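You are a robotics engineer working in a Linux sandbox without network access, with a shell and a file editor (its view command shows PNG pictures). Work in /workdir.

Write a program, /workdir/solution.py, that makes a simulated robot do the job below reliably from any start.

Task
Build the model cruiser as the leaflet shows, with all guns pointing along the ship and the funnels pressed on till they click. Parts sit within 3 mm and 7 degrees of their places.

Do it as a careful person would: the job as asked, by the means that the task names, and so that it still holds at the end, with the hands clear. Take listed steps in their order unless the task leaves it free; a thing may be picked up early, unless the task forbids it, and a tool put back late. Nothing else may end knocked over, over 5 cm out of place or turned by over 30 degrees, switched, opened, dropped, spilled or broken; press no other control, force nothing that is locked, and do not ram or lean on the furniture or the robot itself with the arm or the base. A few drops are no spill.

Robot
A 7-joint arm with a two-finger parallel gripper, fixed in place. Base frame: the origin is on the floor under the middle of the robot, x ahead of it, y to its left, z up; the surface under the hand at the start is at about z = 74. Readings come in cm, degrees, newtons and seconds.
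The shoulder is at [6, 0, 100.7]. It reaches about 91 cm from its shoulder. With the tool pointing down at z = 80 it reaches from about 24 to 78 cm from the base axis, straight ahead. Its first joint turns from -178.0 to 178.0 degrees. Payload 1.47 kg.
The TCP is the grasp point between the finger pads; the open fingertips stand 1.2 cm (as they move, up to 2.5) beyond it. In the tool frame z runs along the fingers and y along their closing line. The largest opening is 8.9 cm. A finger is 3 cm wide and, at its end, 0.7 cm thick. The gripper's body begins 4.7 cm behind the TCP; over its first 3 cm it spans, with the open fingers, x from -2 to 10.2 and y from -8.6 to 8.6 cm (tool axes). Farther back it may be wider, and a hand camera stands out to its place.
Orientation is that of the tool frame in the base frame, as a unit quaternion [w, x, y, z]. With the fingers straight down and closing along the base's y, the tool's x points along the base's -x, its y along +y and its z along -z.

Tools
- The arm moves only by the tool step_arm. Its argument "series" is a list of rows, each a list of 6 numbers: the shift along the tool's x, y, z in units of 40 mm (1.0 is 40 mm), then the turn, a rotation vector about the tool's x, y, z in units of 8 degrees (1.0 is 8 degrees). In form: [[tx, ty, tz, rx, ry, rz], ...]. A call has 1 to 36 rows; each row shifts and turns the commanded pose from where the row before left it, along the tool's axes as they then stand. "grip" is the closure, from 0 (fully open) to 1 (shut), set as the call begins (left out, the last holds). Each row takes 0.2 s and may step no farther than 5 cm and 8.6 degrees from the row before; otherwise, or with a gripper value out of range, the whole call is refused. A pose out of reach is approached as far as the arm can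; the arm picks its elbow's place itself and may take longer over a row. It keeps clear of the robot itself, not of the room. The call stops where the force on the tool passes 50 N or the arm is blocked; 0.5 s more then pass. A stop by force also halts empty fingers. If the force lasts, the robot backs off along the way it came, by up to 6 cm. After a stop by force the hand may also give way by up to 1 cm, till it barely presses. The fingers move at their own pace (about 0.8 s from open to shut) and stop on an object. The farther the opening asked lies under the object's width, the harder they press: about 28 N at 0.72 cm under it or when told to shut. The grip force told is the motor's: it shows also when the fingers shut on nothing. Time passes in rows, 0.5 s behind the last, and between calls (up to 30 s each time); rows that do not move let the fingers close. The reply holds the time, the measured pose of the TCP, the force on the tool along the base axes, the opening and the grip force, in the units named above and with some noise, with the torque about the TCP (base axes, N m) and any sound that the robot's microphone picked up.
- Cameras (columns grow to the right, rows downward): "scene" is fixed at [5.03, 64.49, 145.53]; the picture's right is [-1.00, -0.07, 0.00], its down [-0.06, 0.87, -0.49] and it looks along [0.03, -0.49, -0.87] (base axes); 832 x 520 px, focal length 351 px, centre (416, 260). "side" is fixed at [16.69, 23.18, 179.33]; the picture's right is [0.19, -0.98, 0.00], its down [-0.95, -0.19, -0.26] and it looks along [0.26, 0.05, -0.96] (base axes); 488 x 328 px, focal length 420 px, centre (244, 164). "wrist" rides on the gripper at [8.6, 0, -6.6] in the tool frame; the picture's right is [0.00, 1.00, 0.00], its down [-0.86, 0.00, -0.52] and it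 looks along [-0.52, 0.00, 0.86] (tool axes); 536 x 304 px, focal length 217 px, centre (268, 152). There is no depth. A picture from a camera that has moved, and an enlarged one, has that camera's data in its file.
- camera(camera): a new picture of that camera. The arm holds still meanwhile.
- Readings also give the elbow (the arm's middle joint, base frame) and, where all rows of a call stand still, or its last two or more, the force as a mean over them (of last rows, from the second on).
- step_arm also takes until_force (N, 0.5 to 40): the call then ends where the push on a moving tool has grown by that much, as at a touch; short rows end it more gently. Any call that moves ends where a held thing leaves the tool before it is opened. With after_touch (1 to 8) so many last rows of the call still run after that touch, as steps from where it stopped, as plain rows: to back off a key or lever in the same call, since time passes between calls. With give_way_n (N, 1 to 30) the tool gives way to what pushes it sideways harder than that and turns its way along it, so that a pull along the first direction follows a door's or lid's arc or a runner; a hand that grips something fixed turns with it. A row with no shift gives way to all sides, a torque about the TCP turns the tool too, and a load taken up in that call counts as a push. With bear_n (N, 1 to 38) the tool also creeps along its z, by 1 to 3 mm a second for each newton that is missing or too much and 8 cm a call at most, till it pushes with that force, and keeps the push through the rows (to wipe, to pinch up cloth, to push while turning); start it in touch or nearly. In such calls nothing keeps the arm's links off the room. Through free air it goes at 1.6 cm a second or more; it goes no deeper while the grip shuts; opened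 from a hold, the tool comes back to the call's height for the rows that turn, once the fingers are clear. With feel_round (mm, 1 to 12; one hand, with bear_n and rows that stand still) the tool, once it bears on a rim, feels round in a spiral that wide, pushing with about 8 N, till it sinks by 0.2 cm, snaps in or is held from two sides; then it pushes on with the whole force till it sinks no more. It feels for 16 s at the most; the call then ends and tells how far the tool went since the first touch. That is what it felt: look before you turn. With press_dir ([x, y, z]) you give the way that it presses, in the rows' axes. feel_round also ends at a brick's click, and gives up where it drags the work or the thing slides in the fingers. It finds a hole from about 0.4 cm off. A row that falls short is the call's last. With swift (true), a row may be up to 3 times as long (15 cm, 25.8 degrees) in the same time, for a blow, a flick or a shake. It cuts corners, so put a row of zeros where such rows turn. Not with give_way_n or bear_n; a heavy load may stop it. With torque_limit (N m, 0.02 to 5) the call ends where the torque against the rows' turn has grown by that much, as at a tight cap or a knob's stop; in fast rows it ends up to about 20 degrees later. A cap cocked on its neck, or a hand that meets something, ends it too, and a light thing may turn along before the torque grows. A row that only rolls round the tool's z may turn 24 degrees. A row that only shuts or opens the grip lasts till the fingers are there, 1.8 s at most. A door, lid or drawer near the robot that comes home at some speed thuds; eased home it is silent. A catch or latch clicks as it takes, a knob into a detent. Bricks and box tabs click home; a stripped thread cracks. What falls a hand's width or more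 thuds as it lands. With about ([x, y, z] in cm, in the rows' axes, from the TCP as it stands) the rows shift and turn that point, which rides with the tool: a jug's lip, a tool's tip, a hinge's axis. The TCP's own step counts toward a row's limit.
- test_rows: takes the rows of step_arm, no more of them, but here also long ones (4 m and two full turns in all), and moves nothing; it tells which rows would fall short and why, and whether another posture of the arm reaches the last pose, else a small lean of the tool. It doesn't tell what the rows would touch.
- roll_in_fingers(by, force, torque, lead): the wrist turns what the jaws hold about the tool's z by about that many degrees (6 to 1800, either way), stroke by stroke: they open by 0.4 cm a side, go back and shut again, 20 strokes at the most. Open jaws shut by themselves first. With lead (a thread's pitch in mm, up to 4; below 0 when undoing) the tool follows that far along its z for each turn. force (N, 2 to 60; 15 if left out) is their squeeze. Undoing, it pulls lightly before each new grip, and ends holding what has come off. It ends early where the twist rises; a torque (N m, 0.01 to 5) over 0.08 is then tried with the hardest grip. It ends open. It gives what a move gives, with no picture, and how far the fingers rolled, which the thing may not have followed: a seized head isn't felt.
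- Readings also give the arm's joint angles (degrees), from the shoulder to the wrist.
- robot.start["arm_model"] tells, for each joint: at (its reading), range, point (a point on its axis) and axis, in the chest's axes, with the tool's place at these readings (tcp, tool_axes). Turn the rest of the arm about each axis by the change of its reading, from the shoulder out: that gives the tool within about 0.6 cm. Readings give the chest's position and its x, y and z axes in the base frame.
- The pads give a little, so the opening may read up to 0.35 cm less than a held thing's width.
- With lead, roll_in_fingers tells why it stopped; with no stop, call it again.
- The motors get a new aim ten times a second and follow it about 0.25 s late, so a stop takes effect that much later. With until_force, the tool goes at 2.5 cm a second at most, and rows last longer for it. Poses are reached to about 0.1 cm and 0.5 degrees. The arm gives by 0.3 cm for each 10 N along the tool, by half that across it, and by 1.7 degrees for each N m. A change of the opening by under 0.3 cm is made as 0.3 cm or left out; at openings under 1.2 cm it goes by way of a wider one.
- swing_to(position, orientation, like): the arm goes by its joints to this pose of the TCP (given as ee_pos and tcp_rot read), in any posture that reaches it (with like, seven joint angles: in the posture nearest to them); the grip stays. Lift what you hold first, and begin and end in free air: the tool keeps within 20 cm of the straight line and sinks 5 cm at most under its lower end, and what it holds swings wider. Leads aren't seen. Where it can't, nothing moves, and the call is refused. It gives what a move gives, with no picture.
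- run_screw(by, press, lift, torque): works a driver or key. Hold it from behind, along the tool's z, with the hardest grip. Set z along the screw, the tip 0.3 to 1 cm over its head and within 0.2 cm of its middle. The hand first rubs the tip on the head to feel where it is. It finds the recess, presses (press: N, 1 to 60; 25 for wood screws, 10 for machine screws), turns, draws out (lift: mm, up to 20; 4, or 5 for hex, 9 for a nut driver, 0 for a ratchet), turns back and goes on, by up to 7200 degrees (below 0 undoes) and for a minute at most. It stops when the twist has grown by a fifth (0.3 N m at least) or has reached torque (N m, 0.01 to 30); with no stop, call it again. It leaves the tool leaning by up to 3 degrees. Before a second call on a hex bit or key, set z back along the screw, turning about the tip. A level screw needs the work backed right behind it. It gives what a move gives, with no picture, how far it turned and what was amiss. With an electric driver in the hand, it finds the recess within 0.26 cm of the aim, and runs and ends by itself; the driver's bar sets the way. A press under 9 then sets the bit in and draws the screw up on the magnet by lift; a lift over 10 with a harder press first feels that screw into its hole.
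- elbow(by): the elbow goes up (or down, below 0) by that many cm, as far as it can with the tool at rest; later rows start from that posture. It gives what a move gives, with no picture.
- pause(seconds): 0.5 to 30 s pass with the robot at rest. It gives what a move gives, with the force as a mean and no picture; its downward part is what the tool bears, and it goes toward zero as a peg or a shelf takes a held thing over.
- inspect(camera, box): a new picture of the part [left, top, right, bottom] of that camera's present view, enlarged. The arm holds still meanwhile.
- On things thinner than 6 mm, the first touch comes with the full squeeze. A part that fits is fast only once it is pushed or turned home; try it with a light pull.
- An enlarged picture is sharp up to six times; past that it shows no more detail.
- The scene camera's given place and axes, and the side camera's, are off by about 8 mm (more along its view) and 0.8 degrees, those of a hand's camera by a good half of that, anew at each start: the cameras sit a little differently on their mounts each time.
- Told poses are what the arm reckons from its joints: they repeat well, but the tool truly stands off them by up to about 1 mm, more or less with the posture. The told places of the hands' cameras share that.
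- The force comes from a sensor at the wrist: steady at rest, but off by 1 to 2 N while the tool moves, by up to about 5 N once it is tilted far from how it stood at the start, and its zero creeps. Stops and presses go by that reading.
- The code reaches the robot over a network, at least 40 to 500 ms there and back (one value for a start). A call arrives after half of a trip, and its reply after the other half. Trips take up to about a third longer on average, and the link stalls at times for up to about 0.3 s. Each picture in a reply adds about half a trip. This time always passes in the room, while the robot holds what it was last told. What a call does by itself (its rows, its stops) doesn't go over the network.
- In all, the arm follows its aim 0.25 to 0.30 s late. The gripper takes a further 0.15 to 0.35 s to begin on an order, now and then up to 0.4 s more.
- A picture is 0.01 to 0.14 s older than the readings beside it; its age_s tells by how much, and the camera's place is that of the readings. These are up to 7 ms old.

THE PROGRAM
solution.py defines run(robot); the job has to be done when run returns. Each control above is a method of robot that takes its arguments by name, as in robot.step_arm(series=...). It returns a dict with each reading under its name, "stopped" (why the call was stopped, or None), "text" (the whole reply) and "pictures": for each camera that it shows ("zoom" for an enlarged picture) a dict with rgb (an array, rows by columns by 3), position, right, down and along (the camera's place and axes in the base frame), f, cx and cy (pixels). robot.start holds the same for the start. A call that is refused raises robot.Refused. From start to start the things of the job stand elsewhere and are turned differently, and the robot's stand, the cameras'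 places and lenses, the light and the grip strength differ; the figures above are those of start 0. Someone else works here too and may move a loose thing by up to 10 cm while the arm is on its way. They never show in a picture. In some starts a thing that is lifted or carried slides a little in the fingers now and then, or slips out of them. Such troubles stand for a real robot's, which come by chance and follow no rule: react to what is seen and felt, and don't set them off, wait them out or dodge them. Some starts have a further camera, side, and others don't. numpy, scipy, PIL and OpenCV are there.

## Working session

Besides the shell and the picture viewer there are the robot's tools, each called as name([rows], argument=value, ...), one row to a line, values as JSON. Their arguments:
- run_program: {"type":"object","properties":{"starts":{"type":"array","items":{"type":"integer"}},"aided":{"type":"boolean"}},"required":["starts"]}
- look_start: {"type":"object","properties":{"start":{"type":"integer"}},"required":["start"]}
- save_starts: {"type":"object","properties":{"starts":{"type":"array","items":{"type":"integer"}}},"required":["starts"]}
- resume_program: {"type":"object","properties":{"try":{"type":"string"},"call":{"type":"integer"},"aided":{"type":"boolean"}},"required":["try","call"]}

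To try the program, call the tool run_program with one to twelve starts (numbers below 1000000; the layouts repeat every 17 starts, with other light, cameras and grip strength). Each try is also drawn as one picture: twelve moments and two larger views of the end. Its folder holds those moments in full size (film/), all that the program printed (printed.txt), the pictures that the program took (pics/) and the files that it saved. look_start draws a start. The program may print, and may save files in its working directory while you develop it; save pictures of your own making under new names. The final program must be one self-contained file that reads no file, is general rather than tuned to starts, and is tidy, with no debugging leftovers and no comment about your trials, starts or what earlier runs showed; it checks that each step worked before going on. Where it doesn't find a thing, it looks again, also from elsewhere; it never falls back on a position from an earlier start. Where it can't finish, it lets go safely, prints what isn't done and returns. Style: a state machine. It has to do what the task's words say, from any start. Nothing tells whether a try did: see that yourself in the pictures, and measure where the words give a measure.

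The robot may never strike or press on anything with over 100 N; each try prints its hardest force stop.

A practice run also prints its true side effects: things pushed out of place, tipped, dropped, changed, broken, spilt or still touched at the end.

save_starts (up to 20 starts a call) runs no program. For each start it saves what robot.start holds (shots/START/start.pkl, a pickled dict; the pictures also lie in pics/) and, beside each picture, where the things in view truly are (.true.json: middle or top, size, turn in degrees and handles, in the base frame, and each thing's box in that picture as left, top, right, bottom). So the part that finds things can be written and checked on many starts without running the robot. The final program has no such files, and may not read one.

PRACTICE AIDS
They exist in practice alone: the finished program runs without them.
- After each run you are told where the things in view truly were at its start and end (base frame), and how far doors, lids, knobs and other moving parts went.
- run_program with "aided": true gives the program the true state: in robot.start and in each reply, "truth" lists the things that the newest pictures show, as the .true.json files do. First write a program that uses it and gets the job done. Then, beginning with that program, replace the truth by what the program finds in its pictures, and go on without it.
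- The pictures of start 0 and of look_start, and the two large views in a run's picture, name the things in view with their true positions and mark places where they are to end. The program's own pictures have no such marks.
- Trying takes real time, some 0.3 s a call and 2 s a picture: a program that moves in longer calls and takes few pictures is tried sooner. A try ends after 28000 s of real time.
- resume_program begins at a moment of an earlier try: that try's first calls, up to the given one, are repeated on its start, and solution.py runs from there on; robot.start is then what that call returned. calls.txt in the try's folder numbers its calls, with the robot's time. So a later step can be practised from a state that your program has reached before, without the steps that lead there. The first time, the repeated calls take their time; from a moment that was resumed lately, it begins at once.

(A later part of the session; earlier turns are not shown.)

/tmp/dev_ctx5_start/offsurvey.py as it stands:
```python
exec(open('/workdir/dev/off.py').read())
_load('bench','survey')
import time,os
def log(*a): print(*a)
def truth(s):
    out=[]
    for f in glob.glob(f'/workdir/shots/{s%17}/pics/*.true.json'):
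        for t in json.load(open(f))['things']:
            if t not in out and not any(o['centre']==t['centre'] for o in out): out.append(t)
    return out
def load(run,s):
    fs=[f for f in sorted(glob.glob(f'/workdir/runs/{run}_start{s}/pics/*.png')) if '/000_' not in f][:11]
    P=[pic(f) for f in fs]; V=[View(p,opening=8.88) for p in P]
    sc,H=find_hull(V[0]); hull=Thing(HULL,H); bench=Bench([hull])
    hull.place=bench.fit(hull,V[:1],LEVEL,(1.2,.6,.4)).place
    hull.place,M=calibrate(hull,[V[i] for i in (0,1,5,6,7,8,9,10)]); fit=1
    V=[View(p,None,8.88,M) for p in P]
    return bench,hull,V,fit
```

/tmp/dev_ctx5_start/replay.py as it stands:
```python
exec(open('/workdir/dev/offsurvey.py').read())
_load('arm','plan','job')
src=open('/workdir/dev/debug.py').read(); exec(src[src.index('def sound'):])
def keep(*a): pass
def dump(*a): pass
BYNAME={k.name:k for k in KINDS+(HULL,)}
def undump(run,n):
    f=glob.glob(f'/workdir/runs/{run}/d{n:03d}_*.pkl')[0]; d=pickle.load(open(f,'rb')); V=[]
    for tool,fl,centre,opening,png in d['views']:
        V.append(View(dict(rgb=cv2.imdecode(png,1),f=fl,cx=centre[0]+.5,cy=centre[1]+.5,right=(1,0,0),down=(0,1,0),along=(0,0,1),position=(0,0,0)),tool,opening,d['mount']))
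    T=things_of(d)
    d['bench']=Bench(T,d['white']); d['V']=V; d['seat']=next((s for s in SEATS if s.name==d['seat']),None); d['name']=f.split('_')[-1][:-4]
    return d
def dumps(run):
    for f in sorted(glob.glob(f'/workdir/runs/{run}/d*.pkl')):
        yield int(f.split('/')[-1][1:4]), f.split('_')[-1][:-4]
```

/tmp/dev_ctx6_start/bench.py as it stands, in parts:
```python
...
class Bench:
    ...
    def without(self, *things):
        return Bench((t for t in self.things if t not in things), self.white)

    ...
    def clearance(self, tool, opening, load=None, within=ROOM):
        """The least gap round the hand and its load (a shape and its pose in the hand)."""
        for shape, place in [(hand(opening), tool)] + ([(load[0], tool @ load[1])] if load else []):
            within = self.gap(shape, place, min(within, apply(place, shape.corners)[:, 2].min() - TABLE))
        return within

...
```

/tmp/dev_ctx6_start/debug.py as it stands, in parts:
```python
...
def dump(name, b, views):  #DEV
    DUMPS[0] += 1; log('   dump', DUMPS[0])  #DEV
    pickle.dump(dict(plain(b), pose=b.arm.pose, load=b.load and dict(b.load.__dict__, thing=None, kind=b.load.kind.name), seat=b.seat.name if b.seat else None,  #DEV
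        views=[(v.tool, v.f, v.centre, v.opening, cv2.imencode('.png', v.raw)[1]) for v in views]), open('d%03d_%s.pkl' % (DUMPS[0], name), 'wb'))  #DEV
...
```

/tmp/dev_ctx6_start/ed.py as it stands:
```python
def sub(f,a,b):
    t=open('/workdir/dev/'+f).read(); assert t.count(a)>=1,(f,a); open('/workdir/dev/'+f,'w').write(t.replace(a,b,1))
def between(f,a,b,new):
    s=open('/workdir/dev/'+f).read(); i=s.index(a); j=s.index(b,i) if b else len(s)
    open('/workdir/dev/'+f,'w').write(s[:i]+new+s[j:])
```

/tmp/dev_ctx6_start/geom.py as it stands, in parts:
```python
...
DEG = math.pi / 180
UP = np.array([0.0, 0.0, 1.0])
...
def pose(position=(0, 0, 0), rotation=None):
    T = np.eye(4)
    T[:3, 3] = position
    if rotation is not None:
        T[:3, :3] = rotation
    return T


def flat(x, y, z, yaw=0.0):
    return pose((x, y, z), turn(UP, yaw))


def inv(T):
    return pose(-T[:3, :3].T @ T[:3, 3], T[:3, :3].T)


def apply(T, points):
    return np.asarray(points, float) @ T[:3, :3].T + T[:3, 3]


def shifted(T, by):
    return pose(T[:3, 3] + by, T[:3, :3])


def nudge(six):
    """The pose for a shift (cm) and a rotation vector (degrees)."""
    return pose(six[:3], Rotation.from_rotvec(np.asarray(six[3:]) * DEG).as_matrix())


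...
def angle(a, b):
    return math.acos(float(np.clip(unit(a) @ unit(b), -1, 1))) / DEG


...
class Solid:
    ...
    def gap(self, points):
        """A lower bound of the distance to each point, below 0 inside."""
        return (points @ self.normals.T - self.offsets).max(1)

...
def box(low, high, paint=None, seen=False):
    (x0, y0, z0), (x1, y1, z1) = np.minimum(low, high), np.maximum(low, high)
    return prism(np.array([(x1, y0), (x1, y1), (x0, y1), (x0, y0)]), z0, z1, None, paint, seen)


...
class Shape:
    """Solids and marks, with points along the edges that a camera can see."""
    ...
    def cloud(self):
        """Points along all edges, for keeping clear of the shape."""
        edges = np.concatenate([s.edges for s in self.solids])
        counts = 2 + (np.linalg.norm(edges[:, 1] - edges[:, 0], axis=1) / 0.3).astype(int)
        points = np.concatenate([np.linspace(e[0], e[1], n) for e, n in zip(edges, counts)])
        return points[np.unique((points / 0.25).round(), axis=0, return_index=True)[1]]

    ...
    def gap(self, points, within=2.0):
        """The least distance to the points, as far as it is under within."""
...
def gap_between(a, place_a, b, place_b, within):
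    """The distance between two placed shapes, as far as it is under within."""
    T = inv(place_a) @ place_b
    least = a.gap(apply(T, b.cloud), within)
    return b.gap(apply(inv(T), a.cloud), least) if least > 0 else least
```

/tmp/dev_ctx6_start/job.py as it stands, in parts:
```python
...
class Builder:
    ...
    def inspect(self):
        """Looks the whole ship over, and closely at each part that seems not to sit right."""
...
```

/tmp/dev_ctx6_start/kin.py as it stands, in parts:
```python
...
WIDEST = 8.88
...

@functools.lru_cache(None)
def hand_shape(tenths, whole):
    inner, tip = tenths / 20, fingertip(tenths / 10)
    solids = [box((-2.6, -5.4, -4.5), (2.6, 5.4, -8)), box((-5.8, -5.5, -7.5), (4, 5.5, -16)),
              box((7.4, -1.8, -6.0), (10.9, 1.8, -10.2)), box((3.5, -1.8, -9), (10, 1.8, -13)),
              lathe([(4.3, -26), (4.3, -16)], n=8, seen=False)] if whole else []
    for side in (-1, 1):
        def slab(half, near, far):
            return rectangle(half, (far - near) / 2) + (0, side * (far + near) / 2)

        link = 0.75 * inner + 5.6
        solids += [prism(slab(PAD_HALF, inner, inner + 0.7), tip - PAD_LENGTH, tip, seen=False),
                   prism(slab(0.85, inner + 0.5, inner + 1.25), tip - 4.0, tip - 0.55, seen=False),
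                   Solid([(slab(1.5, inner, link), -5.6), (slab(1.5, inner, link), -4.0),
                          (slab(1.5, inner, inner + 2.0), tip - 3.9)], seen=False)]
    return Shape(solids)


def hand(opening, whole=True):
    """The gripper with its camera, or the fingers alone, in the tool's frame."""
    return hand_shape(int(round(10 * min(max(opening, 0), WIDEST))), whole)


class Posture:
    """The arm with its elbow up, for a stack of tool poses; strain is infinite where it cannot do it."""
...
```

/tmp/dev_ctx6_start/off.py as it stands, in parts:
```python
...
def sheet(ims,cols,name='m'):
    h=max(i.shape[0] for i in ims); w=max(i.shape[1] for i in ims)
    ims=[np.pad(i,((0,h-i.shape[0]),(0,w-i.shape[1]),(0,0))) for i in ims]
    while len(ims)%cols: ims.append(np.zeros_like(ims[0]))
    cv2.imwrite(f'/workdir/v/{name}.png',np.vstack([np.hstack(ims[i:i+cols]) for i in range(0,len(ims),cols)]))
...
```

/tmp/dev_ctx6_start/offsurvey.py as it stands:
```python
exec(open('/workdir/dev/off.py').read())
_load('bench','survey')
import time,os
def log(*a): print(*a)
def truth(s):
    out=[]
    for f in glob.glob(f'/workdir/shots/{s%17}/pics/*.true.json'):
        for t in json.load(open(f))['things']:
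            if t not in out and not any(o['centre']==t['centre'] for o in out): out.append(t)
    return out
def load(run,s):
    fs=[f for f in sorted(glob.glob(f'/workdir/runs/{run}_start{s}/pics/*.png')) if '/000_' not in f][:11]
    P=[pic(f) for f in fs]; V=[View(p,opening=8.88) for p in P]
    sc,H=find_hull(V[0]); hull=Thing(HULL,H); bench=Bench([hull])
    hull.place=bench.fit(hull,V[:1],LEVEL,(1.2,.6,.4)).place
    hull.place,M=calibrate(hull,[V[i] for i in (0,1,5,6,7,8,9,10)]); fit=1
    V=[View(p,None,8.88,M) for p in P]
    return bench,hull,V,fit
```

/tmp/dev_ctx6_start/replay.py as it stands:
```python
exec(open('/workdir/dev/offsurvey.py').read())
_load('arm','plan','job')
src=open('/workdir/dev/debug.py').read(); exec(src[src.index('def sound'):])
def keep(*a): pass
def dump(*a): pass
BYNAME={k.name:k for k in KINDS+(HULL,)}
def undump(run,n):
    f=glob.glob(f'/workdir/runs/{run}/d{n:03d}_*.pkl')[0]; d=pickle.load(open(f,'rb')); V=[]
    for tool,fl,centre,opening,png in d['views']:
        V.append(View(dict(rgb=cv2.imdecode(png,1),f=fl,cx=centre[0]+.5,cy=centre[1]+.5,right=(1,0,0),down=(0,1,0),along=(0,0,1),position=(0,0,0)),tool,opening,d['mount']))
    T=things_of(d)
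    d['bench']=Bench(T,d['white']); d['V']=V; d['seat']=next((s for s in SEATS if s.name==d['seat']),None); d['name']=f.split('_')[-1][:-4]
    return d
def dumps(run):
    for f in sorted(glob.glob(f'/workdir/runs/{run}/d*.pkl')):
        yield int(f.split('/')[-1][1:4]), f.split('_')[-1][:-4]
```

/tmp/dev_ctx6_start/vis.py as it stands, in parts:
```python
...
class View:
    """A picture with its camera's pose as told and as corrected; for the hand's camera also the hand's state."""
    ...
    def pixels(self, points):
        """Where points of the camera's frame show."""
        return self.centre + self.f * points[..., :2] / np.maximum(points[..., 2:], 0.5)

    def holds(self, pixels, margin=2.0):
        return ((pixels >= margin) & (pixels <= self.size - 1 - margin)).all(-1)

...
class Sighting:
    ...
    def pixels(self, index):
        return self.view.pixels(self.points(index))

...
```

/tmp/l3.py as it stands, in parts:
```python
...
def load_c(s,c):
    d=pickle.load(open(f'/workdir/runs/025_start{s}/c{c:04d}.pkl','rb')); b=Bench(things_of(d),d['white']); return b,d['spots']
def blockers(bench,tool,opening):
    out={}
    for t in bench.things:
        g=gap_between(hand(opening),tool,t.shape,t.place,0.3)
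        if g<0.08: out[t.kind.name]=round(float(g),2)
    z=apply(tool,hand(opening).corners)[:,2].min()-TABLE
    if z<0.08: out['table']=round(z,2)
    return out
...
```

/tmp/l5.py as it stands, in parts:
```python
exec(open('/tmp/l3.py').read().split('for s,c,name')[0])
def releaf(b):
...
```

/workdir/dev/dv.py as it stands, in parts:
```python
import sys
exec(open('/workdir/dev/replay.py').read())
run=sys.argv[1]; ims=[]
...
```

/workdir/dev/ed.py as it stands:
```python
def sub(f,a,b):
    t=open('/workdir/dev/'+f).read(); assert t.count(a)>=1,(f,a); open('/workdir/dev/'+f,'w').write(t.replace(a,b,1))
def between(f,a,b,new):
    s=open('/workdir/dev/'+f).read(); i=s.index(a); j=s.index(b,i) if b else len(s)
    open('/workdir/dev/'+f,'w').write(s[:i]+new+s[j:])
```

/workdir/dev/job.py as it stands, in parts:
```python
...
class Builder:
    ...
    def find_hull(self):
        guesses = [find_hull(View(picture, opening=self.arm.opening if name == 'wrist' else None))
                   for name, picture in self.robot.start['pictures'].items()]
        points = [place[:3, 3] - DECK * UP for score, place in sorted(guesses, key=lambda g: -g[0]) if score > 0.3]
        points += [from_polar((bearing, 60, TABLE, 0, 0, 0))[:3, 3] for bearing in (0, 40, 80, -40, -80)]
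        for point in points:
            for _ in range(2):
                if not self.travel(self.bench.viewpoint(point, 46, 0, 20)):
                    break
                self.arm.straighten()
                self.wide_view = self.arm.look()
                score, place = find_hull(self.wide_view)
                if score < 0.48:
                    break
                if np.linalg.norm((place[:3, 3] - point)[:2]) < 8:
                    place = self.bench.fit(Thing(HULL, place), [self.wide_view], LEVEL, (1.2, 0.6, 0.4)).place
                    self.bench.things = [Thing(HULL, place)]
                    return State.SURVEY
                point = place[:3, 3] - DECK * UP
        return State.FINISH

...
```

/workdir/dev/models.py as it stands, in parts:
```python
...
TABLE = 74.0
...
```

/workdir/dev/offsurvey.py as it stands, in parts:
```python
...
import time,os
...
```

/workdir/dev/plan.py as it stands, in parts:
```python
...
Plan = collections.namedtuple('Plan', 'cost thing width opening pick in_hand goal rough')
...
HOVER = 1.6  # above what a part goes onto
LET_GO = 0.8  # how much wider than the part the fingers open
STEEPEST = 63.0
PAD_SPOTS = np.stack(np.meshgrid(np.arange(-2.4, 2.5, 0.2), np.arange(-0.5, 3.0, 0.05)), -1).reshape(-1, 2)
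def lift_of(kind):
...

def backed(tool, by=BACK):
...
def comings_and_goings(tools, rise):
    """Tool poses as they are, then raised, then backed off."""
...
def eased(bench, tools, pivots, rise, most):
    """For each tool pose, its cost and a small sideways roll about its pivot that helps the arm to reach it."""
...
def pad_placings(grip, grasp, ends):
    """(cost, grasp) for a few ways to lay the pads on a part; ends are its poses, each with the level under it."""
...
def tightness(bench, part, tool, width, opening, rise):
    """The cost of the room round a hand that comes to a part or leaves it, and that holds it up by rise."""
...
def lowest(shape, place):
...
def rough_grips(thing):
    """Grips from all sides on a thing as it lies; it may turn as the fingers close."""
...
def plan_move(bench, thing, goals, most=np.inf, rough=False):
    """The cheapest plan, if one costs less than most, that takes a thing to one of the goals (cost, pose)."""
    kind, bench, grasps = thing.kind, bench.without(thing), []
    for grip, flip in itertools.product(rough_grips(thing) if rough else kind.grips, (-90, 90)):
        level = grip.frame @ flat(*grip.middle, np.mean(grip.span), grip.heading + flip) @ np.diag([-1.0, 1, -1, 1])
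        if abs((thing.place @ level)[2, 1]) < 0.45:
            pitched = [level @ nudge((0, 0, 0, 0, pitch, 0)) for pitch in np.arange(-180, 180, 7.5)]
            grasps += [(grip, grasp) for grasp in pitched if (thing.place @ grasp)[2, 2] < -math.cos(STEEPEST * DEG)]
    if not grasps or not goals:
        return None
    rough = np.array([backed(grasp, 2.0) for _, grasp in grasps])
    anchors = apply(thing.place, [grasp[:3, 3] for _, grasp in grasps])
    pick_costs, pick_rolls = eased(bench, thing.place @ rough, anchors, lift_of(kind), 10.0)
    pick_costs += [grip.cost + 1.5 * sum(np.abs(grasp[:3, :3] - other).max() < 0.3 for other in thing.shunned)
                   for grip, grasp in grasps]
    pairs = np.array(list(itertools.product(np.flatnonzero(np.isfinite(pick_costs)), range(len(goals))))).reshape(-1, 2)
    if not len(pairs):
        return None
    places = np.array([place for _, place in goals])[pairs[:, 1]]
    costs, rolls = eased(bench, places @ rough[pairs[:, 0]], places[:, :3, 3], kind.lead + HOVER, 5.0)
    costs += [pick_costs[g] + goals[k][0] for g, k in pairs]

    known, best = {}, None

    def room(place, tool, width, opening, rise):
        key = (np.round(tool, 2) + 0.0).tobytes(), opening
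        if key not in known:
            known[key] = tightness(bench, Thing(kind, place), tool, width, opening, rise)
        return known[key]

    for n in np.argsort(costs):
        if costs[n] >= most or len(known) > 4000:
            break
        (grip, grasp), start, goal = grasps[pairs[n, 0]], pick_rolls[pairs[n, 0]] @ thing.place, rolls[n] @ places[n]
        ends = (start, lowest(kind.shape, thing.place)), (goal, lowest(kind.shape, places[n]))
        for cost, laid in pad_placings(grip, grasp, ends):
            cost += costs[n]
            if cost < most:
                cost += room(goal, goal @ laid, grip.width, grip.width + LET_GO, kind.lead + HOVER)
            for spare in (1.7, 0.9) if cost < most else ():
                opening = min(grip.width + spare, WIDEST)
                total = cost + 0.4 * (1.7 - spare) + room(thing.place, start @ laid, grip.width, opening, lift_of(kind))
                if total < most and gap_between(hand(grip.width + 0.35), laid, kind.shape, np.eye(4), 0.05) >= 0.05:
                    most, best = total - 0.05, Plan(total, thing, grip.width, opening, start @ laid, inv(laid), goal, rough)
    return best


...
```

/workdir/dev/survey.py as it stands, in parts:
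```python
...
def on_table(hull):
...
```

```bash
cd /workdir; cat > /tmp/e2.py <<'E'
exec(open('/workdir/dev/ed.py').read())
sub('plan.py','    rough = np.array([backed(grasp, 2.0)','    tools = np.array([backed(grasp, 2.0)')
sub('plan.py','thing.place @ rough, anchors','thing.place @ tools, anchors')
sub('plan.py','places @ rough[pairs','places @ tools[pairs')
E
python3 /tmp/e2.py; cat > /tmp/l6.py <<'E'
__name__='x'
exec(open('/tmp/l5.py').read())
def diag(bench,thing,rough=True,nmax=40):
    kind,bench,grasps=thing.kind,bench.without(thing),[]
    for grip, flip in itertools.product(rough_grips(thing) if rough else kind.grips, (-90, 90)):
        level = grip.frame@flat(*grip.middle, np.mean(grip.span), grip.heading + flip) @ np.diag([-1.0, 1, -1, 1])
        if abs((thing.place @ level)[2, 1]) < 0.45:
            pitched = [(p,level @ nudge((0, 0, 0, 0, p, 0))) for p in np.arange(-180, 180, 7.5)]
            grasps += [(grip, flip,p,grasp) for p,grasp in pitched if (thing.place @ grasp)[2, 2] < -math.cos(STEEPEST * DEG)]
    rough = np.array([backed(g[3], 2.0) for g in grasps]); anchors = apply(thing.place, [g[3][:3, 3] for g in grasps])
    costs,rolls=eased(bench, thing.place @ rough, anchors, lift_of(kind), 10.0)
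    out=[]
    for (grip,flip,p,grasp),c,roll in zip(grasps,costs,rolls):
        if np.isfinite(c) and abs(p)<40:
            start=roll@thing.place
            pl=pad_placings(grip,grasp,[(start,lowest(kind.shape,thing.place))])
            res=[tightness(bench,thing,start@laid,grip.width,grip.width+.9,lift_of(kind)) for _,laid in pl]
            bl=[blockers(bench,start@l,grip.width+.9) for _,l in pl]
            bl=max(bl,key=lambda b:min(b.values(),default=1)) if bl else {'nopad':0}
            out.append((min(bl.values(),default=1),(grip.heading,flip,int(p),'w %.1f sk %.1f top %.1f roll %.0f c %.1f'%(grip.width,grip.skew,grip.span[1],angle(roll[:3,2],UP),c),np.round(res,1).tolist(),bl)))
    for _,o in sorted(out,key=lambda o:-o[0])[:nmax]: print('  ',*o)
def case(s,c,name):
    b,spots=load_c(s,c); H=on_table(b.hull); releaf(b)
    return b,spots,max((t for t in b.things if t.kind.name==name),key=lambda t:apply(inv(H),t.middle)[1])
E
cat > /tmp/l7.py <<'E'
exec(open('/tmp/l6.py').read())
b,spots,t=case(28,60,'twin turret'); diag(b,t,nmax=25)
E
python3 /tmp/l7.py
```

```text
   160 90 22 w 6.9 sk 0.7 top 1.3 roll 0 c 2.4 [inf, inf] {}
   0 -90 22 w 6.0 sk 0.7 top 1.3 roll 10 c 5.9 [] {'nopad': 0}
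   0 90 -22 w 6.0 sk 0.7 top 1.3 roll 10 c 6.6 [] {'nopad': 0}
   8 -90 22 w 5.5 sk 0.7 top 1.1 roll 10 c 6.1 [] {'nopad': 0}
   8 -90 30 w 5.5 sk 0.7 top 1.1 roll 0 c 2.5 [] {'nopad': 0}
   8 -90 37 w 5.5 sk 0.7 top 1.1 roll 0 c 2.4 [] {'nopad': 0}
   8 90 -37 w 5.5 sk 0.7 top 1.1 roll 0 c 2.4 [] {'nopad': 0}
   8 90 -30 w 5.5 sk 0.7 top 1.1 roll 0 c 2.5 [] {'nopad': 0}
   8 90 -22 w 5.5 sk 0.7 top 1.1 roll 10 c 6.2 [] {'nopad': 0}
   16 -90 30 w 4.9 sk 0.7 top 1.1 roll 5 c 4.9 [] {'nopad': 0}
   16 -90 37 w 4.9 sk 0.7 top 1.1 roll 0 c 2.8 [] {'nopad': 0}
   16 90 -37 w 4.9 sk 0.7 top 1.1 roll 0 c 2.8 [] {'nopad': 0}
   16 90 -30 w 4.9 sk 0.7 top 1.1 roll 5 c 4.9 [] {'nopad': 0}
   24 -90 30 w 4.2 sk 0.7 top 1.1 roll 10 c 6.3 [] {'nopad': 0}
   24 -90 37 w 4.2 sk 0.7 top 1.1 roll 5 c 5.5 [] {'nopad': 0}
   24 90 -37 w 4.2 sk 0.7 top 1.1 roll 5 c 5.5 [] {'nopad': 0}
   24 90 -30 w 4.2 sk 0.7 top 1.1 roll 10 c 6.3 [] {'nopad': 0}
   32 -90 37 w 3.5 sk 0.7 top 1.1 roll 10 c 7.3 [] {'nopad': 0}
   32 90 -37 w 3.5 sk 0.7 top 1.1 roll 10 c 7.3 [] {'nopad': 0}
   104 -90 -37 w 6.6 sk 0.7 top 1.3 roll 10 c 6.7 [] {'nopad': 0}
   104 -90 -30 w 6.6 sk 0.7 top 1.3 roll 10 c 6.6 [] {'nopad': 0}
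   104 90 30 w 6.6 sk 0.7 top 1.3 roll 10 c 6.6 [] {'nopad': 0}
   104 90 37 w 6.6 sk 0.7 top 1.3 roll 10 c 6.7 [] {'nopad': 0}
   112 -90 -37 w 6.9 sk 0.7 top 1.3 roll 5 c 5.1 [] {'nopad': 0}
   112 -90 -30 w 6.9 sk 0.7 top 1.3 roll 5 c 5.3 [] {'nopad': 0}
```

```bash
cd /workdir; cat > /tmp/l7.py <<'E'
exec(open('/tmp/l6.py').read())
b,spots,t=case(28,60,'twin turret'); bench=b.without(t)
for grip in rough_grips(t):
  if grip.heading in (136,144,152,160,168):
    for flip,sg in ((90,1),(-90,-1)):
      for p in (18,20,22,24,26,28,30):
        level = grip.frame@flat(*grip.middle, np.mean(grip.span), grip.heading + flip) @ np.diag([-1.0, 1, -1, 1])
        grasp=level@nudge((0,0,0,0,p*sg,0))
        for _,l in pad_placings(grip,grasp,[(t.place,TABLE)])[:3]:
            T=t.place@l; op=grip.width+.9
            P=Posture(comings_and_goings(T,3.5))
            if P.stretch.max()<65 and flip==90: print(grip.heading,flip,p,inv(l)[:3,3].round(1),P.stretch,P.joints[0,6].round(),[round(b.clearance(backed(T,by),op,None,1),2) for by in (0,1.5,3,5)],[round(bench.clearance(shifted(T,u*UP),grip.width,None,1),2) for u in (0,1.75,3.5)])
E
python3 /tmp/l7.py
```

```text
136 90 24 [-0.9  1.6  2.4] [64.874 64.733 62.899] 29.0 [np.float64(-0.33), np.float64(0.41), np.float64(0.88), 1] [np.float64(-0.33), np.float64(0.58), 1]
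136 90 26 [-1.5  1.6  2.1] [64.829 64.659 62.682] 31.0 [np.float64(-0.5), np.float64(0.03), np.float64(0.83), 1] [np.float64(-0.5), np.float64(0.6), 1]
136 90 26 [-1.3  1.6  2.3] [64.609 64.438 62.463] 31.0 [np.float64(-0.46), np.float64(0.21), np.float64(0.85), 1] [np.float64(-0.46), np.float64(0.4), 1]
136 90 26 [-0.9  1.6  2.4] [64.233 64.059 62.085] 32.0 [np.float64(-0.44), np.float64(0.23), np.float64(0.71), 1] [np.float64(-0.44), np.float64(0.44), 1]
136 90 28 [-1.5  1.6  2.1] [64.237 64.031 61.923] 34.0 [np.float64(-0.72), np.float64(-0.0), np.float64(0.67), 1] [np.float64(-0.72), np.float64(0.28), 1]
136 90 28 [-1.3  1.6  2.3] [64.015 63.81  61.704] 34.0 [np.float64(-0.65), np.float64(0.04), np.float64(0.69), 1] [np.float64(-0.65), np.float64(0.16), 1]
136 90 28 [-0.9  1.6  2.4] [63.646 63.434 61.332] 35.0 [np.float64(-0.74), np.float64(-0.01), np.float64(0.47), np.float64(0.93)] [np.float64(-0.74), np.float64(0.24), 1]
136 90 30 [-1.5  1.6  2.2] [63.653 63.412 61.186] 37.0 [np.float64(-0.83), np.float64(-0.06), np.float64(0.56), 1] [np.float64(-0.83), np.float64(-0.03), 1]
136 90 30 [-1.3  1.6  2.3] [63.459 63.216 60.992] 37.0 [np.float64(-0.88), np.float64(-0.0), np.float64(0.54), np.float64(0.96)] [np.float64(-0.88), np.float64(-0.07), 1]
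136 90 30 [-0.9  1.6  2.5] [63.072 62.823 60.605] 38.0 [np.float64(-0.92), np.float64(-0.23), np.float64(0.31), np.float64(0.67)] [np.float64(-0.92), np.float64(0.15), 1]
144 90 24 [-1.5  1.7  2.2] [64.94  64.79  62.831] 18.0 [np.float64(-0.3), np.float64(0.48), 1, 1] [np.float64(-0.3), 1, 1]
144 90 24 [-1.3  1.7  2.2] [64.75  64.596 62.636] 19.0 [np.float64(-0.32), np.float64(0.46), 1, 1] [np.float64(-0.32), 1, 1]
144 90 24 [-0.9  1.7  2.4] [64.344 64.188 62.228] 20.0 [np.float64(-0.33), np.float64(0.25), np.float64(0.94), 1] [np.float64(-0.33), np.float64(0.78), 1]
144 90 26 [-1.6  1.7  2.1] [64.278 64.094 61.979] 21.0 [np.float64(-0.48), np.float64(0.3), 1, 1] [np.float64(-0.48), np.float64(0.84), 1]
144 90 26 [-1.4  1.7  2.2] [64.065 63.879 61.765] 21.0 [np.float64(-0.5), np.float64(0.11), 1, 1] [np.float64(-0.5), np.float64(0.82), 1]
144 90 26 [-1.   1.7  2.3] [63.687 63.496 61.382] 21.0 [np.float64(-0.52), np.float64(0.06), np.float64(0.79), 1] [np.float64(-0.52), np.float64(0.47), 1]
144 90 28 [-1.6  1.7  2.1] [63.647 63.426 61.165] 22.0 [np.float64(-0.7), np.float64(-0.06), np.float64(0.92), 1] [np.float64(-0.7), np.float64(0.6), 1]
144 90 28 [-1.4  1.7  2.2] [63.435 63.213 60.953] 23.0 [np.float64(-0.71), np.float64(-0.14), np.float64(0.74), 1] [np.float64(-0.71), np.float64(0.55), 1]
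144 90 28 [-1.   1.7  2.3] [63.065 62.836 60.576] 23.0 [np.float64(-0.77), np.float64(-0.1), np.float64(0.62), 1] [np.float64(-0.77), np.float64(0.16), 1]
144 90 30 [-1.6  1.7  2.1] [63.052 62.793 60.395] 25.0 [np.float64(-0.89), np.float64(-0.39), np.float64(0.64), 1] [np.float64(-0.89), np.float64(0.36), 1]
144 90 30 [-1.4  1.7  2.2] [62.843 62.582 60.186] 25.0 [np.float64(-0.91), np.float64(-0.36), np.float64(0.53), 1] [np.float64(-0.91), np.float64(0.23), 1]
144 90 30 [-1.   1.7  2.4] [62.427 62.16  59.768] 26.0 [np.float64(-1.05), np.float64(-0.16), np.float64(0.52), np.float64(0.9)] [np.float64(-1.05), np.float64(-0.07), 1]
152 90 22 [-1.2  1.6  2.2] [64.872 64.741 62.877] 7.0 [np.float64(-0.15), np.float64(0.53), 1, 1] [np.float64(-0.15), 1, 1]
152 90 22 [-0.8  1.6  2.3] [64.492 64.355 62.49 ] 8.0 [np.float64(-0.22), np.float64(0.53), 1, 1] [np.float64(-0.22), 1, 1]
152 90 24 [-1.4  1.6  2.2] [64.363 64.201 62.169] 8.0 [np.float64(-0.33), np.float64(0.51), 1, 1] [np.float64(-0.33), 1, 1]
152 90 24 [-1.2  1.6  2.3] [64.141 63.979 61.947] 8.0 [np.float64(-0.33), np.float64(0.54), 1, 1] [np.float64(-0.33), np.float64(1.0), 1]
152 90 26 [-1.6  1.6  2.1] [63.853 63.661 61.466] 9.0 [np.float64(-0.46), np.float64(0.51), 1, 1] [np.float64(-0.46), np.float64(0.82), 1]
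152 90 26 [-1.2  1.6  2.2] [63.487 63.286 61.089] 9.0 [np.float64(-0.58), np.float64(0.18), 1, 1] [np.float64(-0.58), np.float64(0.74), 1]
152 90 28 [-1.6  1.6  2.1] [63.227 62.996 60.64 ] 9.0 [np.float64(-0.74), np.float64(0.21), np.float64(1.0), 1] [np.float64(-0.74), np.float64(0.56), 1]
152 90 28 [-1.2  1.6  2.2] [62.841 62.603 60.246] 10.0 [np.float64(-0.8), np.float64(-0.19), np.float64(0.8), 1] [np.float64(-0.8), np.float64(0.54), 1]
152 90 30 [-1.6  1.6  2. ] [62.608 62.338 59.829] 10.0 [np.float64(-0.93), np.float64(-0.18), np.float64(0.69), 1] [np.float64(-0.93), np.float64(0.38), 1]
160 90 24 [-1.7  1.5  2. ] [64.487 64.326 62.285] -4.0 [np.float64(-0.0), np.float64(0.43), 1, 1] [np.float64(-0.0), np.float64(0.91), 1]
160 90 24 [-1.5  1.5  2. ] [64.311 64.146 62.103] -4.0 [np.float64(-0.08), np.float64(0.44), 1, 1] [np.float64(-0.08), np.float64(0.95), 1]
160 90 26 [-1.8  1.5  2. ] [63.802 63.606 61.397] -4.0 [np.float64(-0.22), np.float64(0.43), 1, 1] [np.float64(-0.22), np.float64(0.78), 1]
160 90 26 [-1.6  1.5  2. ] [63.63  63.429 61.219] -4.0 [np.float64(-0.42), np.float64(0.41), 1, 1] [np.float64(-0.42), np.float64(0.72), 1]
160 90 28 [-1.8  1.5  1.9] [63.175 62.939 60.568] -5.0 [np.float64(-0.57), np.float64(0.24), np.float64(0.79), 1] [np.float64(-0.57), np.float64(0.54), 1]
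160 90 30 [-1.8  1.5  1.9] [62.555 62.28  59.752] -5.0 [np.float64(-0.93), np.float64(-0.02), np.float64(0.61), 1] [np.float64(-0.93), np.float64(0.3), 1]
168 90 24 [-2.   1.4  2. ] [64.689 64.537 62.547] -15.0 [np.float64(-0.33), np.float64(0.43), 1, 1] [np.float64(-0.35), np.float64(0.53), 1]
168 90 24 [-1.8  1.4  2. ] [64.517 64.36  62.37 ] -15.0 [np.float64(-0.23), np.float64(0.43), 1, 1] [np.float64(-0.25), np.float64(0.63), 1]
168 90 26 [-2.   1.4  1.9] [64.017 63.829 61.681] -17.0 [np.float64(-0.26), np.float64(0.43), 1, 1] [np.float64(-0.29), np.float64(0.6), 1]
168 90 26 [-1.8  1.4  1.9] [63.85  63.657 61.508] -17.0 [np.float64(-0.17), np.float64(0.43), np.float64(0.93), 1] [np.float64(-0.2), np.float64(0.69), 1]
168 90 28 [-2.   1.4  1.9] [63.403 63.177 60.876] -18.0 [np.float64(-0.24), np.float64(0.25), np.float64(0.8), 1] [np.float64(-0.27), np.float64(0.56), 1]
168 90 30 [-2.   1.4  1.8] [62.802 62.536 60.092] -20.0 [np.float64(-0.17), np.float64(-0.01), np.float64(0.52), 1] [np.float64(-0.21), np.float64(0.33), 1]
```

```bash
cd /workdir; cat > /tmp/e3.py <<'E'
exec(open('/workdir/dev/ed.py').read())
sub('kin.py','box((-2.6, -5.4, -4.5), (2.6, 5.4, -8)), box((-5.8, -5.5, -7.5), (4, 5.5, -16))','box((-2.15, -5.4, -4.6), (2.6, 5.4, -8)), box((-5.7, -5.5, -7.6), (4, 5.5, -16))')
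sub('plan.py','for pitch in np.arange(-180, 180, 7.5)]','for pitch in np.arange(-180, 180, 2.5 if rough else 7.5)]')
between('plan.py','    for n in np.argsort(costs):\n        if costs[n] >= most or len','    return best\n','''    @functools.lru_cache(None)
    def gets_at(g):
        (grip, grasp), start = grasps[g], pick_rolls[g] @ thing.place
        return any(room(thing.place, start @ laid, grip.width, min(grip.width + SPARES[-1], WIDEST), lift_of(kind)) < np.inf
                   for _, laid in pad_placings(grip, grasp, [(start, lowest(kind.shape, thing.place))]))

    for n in np.argsort(costs):
        if costs[n] >= most or len(known) > 6000:
            break
        (grip, grasp), start, goal = grasps[pairs[n, 0]], pick_rolls[pairs[n, 0]] @ thing.place, rolls[n] @ places[n]
        ends = (start, lowest(kind.shape, thing.place)), (goal, lowest(kind.shape, places[n]))
        for cost, laid in pad_placings(grip, grasp, ends) if gets_at(pairs[n, 0]) else ():
            cost += costs[n]
            if cost < most:
                cost += room(goal, goal @ laid, grip.width, grip.width + LET_GO, kind.lead + HOVER)
            for spare in SPARES if cost < most else ():
                opening = min(grip.width + spare, WIDEST)
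                total = cost + 0.4 * (SPARES[0] - spare) + room(thing.place, start @ laid, grip.width, opening, lift_of(kind))
                if total < most and gap_between(hand(grip.width + 0.35), laid, kind.shape, np.eye(4), 0.05) >= 0.05:
                    most, best = total - 0.05, Plan(total, thing, grip.width, opening, start @ laid, inv(laid), goal, rough)
''')
sub('plan.py','STEEPEST = 63.0','SPARES = (1.7, 0.9)  # how much wider they come to it\nSTEEPEST = 63.0')
E
python3 /tmp/e3.py; python3 /tmp/l5.py
```

```text
27 lookout tub ('lookout tub cost 1.8 w 2.1/3.8 lean 15 15 str 63.6 42.4 tw -9 -129 tilt 0.0 pad [-1.2 -0.   2.9] at [53.202 60.705 74.645]', False, 15.092853558897891) 0.19475698471069336
31 lookout tub ('lookout tub cost 1.5 w 2.1/3.8 lean 15 15 str 62.4 40.9 tw 8 -126 tilt 0.0 pad [-1.2  0.   2.9] at [53.698 58.799 74.614]', False, -0.2553718583454051) 0.21728277206420898
28 twin turret None 1.1960785388946533
31 bridge ('bridge cost 3.5 w 5.2/6.9 lean 23 23 str 63.9 40.7 tw 6 127 tilt 0.0 pad [-0.5  0.   3. ] at [39.302 73.809 75.03 ]', False, 16.836985610429515) 0.0877218246459961
33 lifeboat ('lifeboat cost 8.0 w 4.5/6.2 lean 17 17 str 63.9 48.7 tw 26 -124 tilt 0.0 pad [-0.8 -0.   2.8] at [47.036 66.57  74.664]', True, -7.038478720482381) 1.438936471939087
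```

```bash
cd /workdir; cat > /tmp/l7.py <<'E'
exec(open('/tmp/l6.py').read())
b,spots,t=case(28,60,'twin turret'); bench=b.without(t); H=b.hull
def who(T,op):
    out=[]
    for k,s in enumerate(hand(op).solids):
        S=Shape([s])
        for o in b.things:
            g=gap_between(S,T,o.shape,o.place,0.3)
            if g<0.1:
                P=apply(inv(o.place)@T,S.cloud); gs=np.min([x.gap(P) for x in o.shape.solids],0)
                out.append((k,o.kind.name,round(float(g),2),P[gs.argmin()].round(1).tolist(),S.cloud[gs.argmin()].round(1).tolist()))
    return out
for grip in rough_grips(t):
  if grip.heading in (144,152,160,168):
    for flip,sg in ((90,1),):
      for p in (22.5,25,27.5):
        level = grip.frame@flat(*grip.middle, np.mean(grip.span), grip.heading + flip) @ np.diag([-1.0, 1, -1, 1])
        grasp=level@nudge((0,0,0,0,p*sg,0))
        for _,l in pad_placings(grip,grasp,[(t.place,TABLE)])[:3]:
            T=t.place@l; op=grip.width+.9
            P=Posture(comings_and_goings(T,3.5))
            if P.stretch.max()<64.5 : print(grip.heading,p,'w%.1f'%grip.width,inv(l)[:3,3].round(1),P.stretch.max().round(1),who(T,op))
E
python3 /tmp/l7.py; python3 - <<'E'
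import cv2
a=cv2.imread('/workdir/shots/16/pics/000_scene.png')[130:280,520:720]; b=cv2.imread('/workdir/shots/11/pics/000_scene.png')[100:310,300:470]
a=cv2.resize(a,None,fx=5,fy=5,interpolation=cv2.INTER_CUBIC); b=cv2.resize(b,(int(170*750/210),750),interpolation=cv2.INTER_CUBIC)
import numpy as np
cv2.imwrite('/workdir/v/m.png',(255*(np.hstack([a,b])/255.)**.6).astype('u1'))
E
```

```text
144 25 w7.1 [-1.3  1.7  2.2] 64.4 [(1, 'hull', -0.29, [-16.6, 1.1, 0.3], [-5.7, 5.5, -7.9])]
144 25 w7.1 [-0.9  1.7  2.4] 64.0 [(1, 'hull', -0.29, [-16.5, 0.6, 0.2], [-5.7, 5.5, -7.9])]
144 27.5 w7.1 [-1.6  1.7  2.1] 63.8 [(1, 'hull', -0.54, [-16.6, 1.1, -0.4], [-5.7, 5.5, -7.6])]
144 27.5 w7.1 [-1.4  1.7  2.2] 63.6 [(1, 'hull', -0.54, [-16.6, 0.9, -0.4], [-5.7, 5.5, -7.6])]
144 27.5 w7.1 [-1.   1.7  2.3] 63.2 [(1, 'hull', -0.58, [-16.5, 0.5, -0.5], [-5.7, 5.5, -7.6])]
152 25 w7.1 [-1.4  1.6  2.1] 64.0 [(1, 'hull', -0.35, [-15.6, 2.0, -0.1], [-5.7, 5.5, -7.6])]
152 25 w7.1 [-1.2  1.6  2.1] 63.8 [(1, 'hull', -0.41, [-15.6, 1.9, -0.2], [-5.7, 5.5, -7.6])]
152 27.5 w7.1 [-1.6  1.6  2.1] 63.4 [(1, 'hull', -0.59, [-15.6, 2.0, -0.4], [-5.7, 5.5, -7.6])]
152 27.5 w7.1 [-1.2  1.6  2.2] 63.0 [(1, 'hull', -0.64, [-15.5, 1.6, -0.5], [-5.7, 5.5, -7.6])]
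160 25 w6.9 [-1.7  1.5  2. ] 64.1 [(1, 'hull', -0.01, [-14.9, 3.3, -0.0], [-5.7, 5.5, -7.6])]
160 25 w6.9 [-1.5  1.5  2. ] 64.0 [(1, 'hull', -0.15, [-14.8, 3.2, -0.1], [-5.7, 5.5, -7.6])]
160 27.5 w6.9 [-1.8  1.5  1.9] 63.3 [(1, 'hull', -0.38, [-14.7, 3.1, -0.5], [-5.7, 5.5, -7.6])]
168 25 w6.6 [-2.   1.4  2. ] 64.3 [(1, 'hull', 0.03, [-23.0, -1.0, 0.0], [-5.7, -4.9, -7.6]), (8, 'obstacle', -0.3, [-15.5, 0.7, 1.7], [1.5, 4.4, 1.7])]
168 25 w6.6 [-1.8  1.4  2. ] 64.2 [(1, 'hull', -0.02, [-22.6, -1.0, -0.1], [-5.7, -4.6, -7.6]), (8, 'obstacle', -0.2, [-15.5, 0.6, 1.6], [1.5, 4.4, 1.7])]
168 27.5 w6.6 [-2.   1.4  1.9] 63.6 [(1, 'hull', -0.28, [-22.3, -0.9, -0.4], [-5.7, -4.3, -7.6]), (8, 'obstacle', -0.25, [-15.5, 0.7, 1.7], [1.5, 4.4, 1.7])]
```

View /workdir/v/m.png

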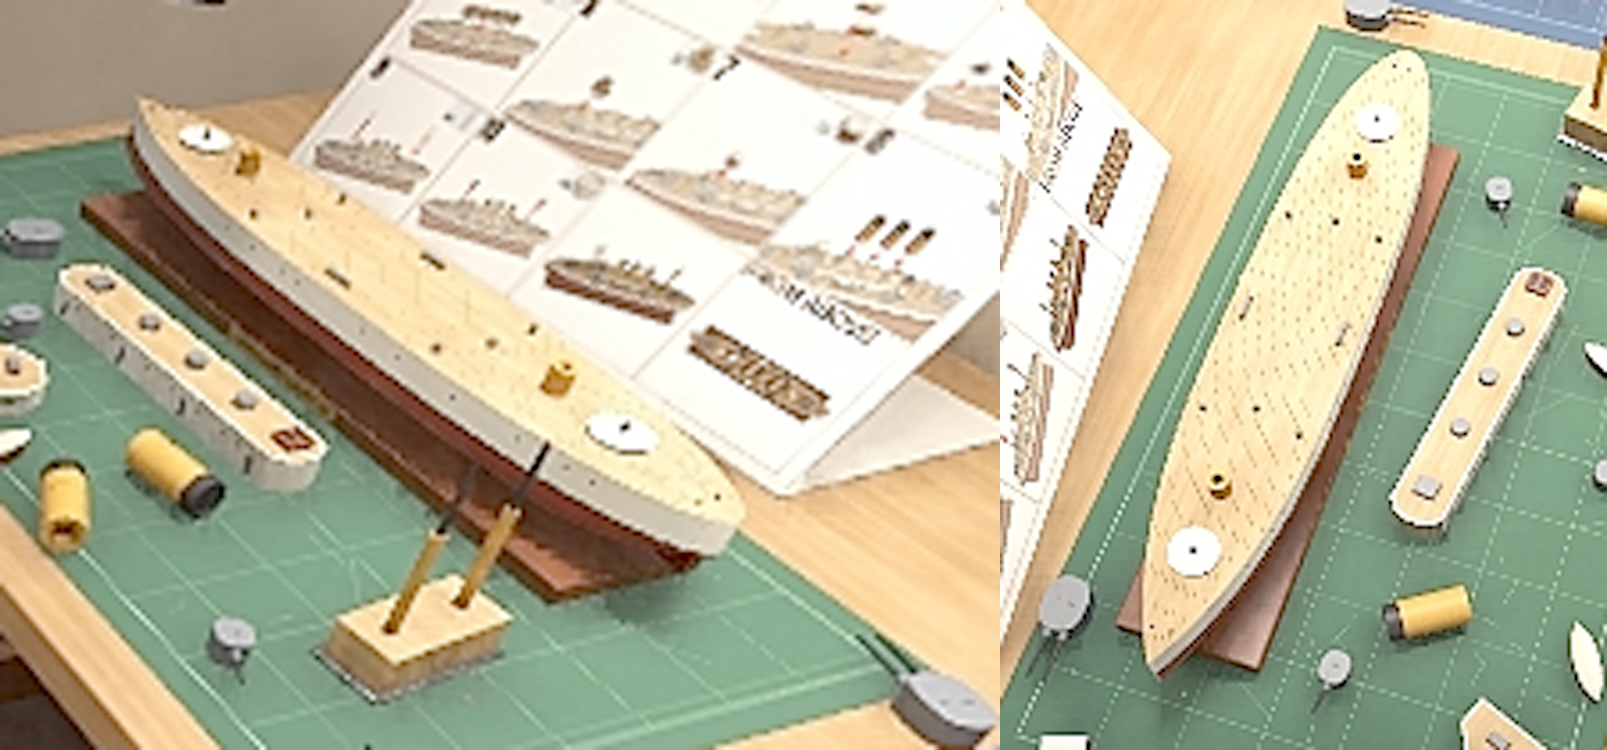

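```bash
cd /workdir; cat > /tmp/l8.py <<'E'
exec(open('/workdir/dev/replay.py').read())
ims=[]
for s in range(17):
    st=pickle.load(open(f'/workdir/shots/{s}/start.pkl','rb')); w,x,y,z=st['tcp_rot']; T=pose(st['ee_pos'],Rotation.from_quat([x,y,z,w]).as_matrix())
    p=st['pictures']['scene']; V=View(p); eye=apply(inv(T),V.camera[:3,3]); c=apply(inv(V.camera)@T,(0,0,-8)); px=V.pixels(c)
    r=int(13*V.f/c[2])
    if not V.holds(px,r*0.6): continue
    k=360/(2*r); M=np.array([[k,0,180-k*px[0]],[0,k,180-k*px[1]]])
    im=cv2.warpAffine((255*(np.asarray(p['rgb'])[:,:,::-1]/255.)**.6).astype('u1'),M,(360,360),flags=cv2.INTER_CUBIC)
    for so in hand(8.88).solids[:4]:
        for e in so.edges:
            a,b=V.pixels(apply(inv(V.camera)@T,e[:2]))*k+M[:,2]; cv2.line(im,tuple(a.astype(int)),tuple(b.astype(int)),(0,255,0),1,cv2.LINE_AA)
    cv2.putText(im,'%d %s'%(s,eye.round()),(4,16),0,.5,(0,0,255),1); ims.append(im)
sheet(ims,5)
E
python3 /tmp/l8.py
```

```text
(no output)
```

View /workdir/v/m.png

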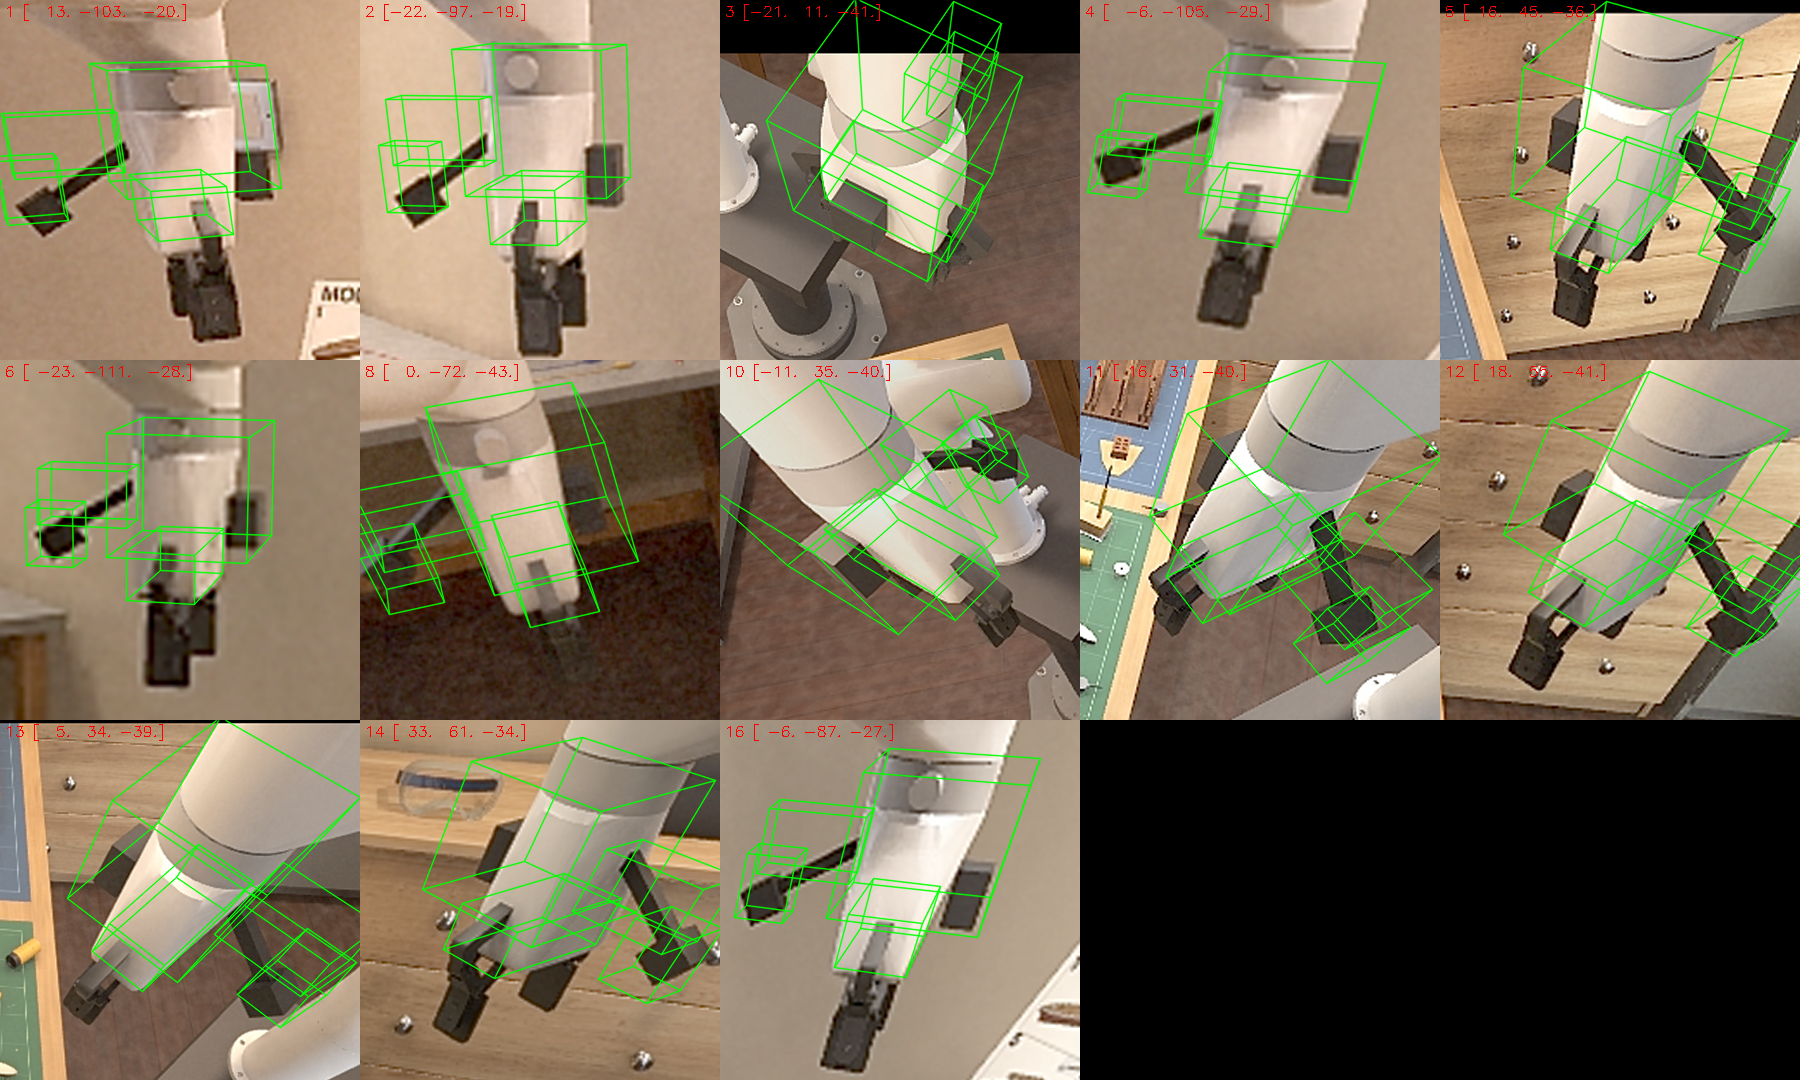

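```bash
cd /workdir; cp solution.py /tmp/solution_keep.py; cat > solution.py <<'E'
import numpy as np, pickle
from scipy.spatial.transform import Rotation
def run(robot):
    r=robot.start; p=r['pictures']['scene']; out=[]
    def shot(r):
        w,x,y,z=r['tcp_rot']; R=Rotation.from_quat([x,y,z,w]).as_matrix(); c=np.array(r['ee_pos'])+R@(0,0,-7)-np.array(p['position'])
        d=c@np.array(p['along']); u=p['cx']+p['f']*(c@np.array(p['right']))/d; v=p['cy']+p['f']*(c@np.array(p['down']))/d
        h=max(14*p['f']/d,44); v=max(v,h)
        z_=robot.inspect(camera='scene',box=[u-1.6*h,v-h,u+1.6*h,v+h])['pictures']['zoom']; out.append((r['ee_pos'],r['tcp_rot'],r['gripper_width'],dict(z_)))
    r=robot.step_arm(series=[[0,0,0,-1,0,0]]*2); r=robot.pause(seconds=.5); shot(r)
    s=1 if r['joint angles'][6]<0 else -1
    for k in range(4):
        r=robot.step_arm(series=[[0,0,0,0,0,s*45/8/3]]*3,grip=0.0 if k<2 else .7); r=robot.pause(seconds=1); shot(r); print(r['joint angles'])
    pickle.dump(out,open('hand.pkl','wb'))
E
```

```text
(no output)
```

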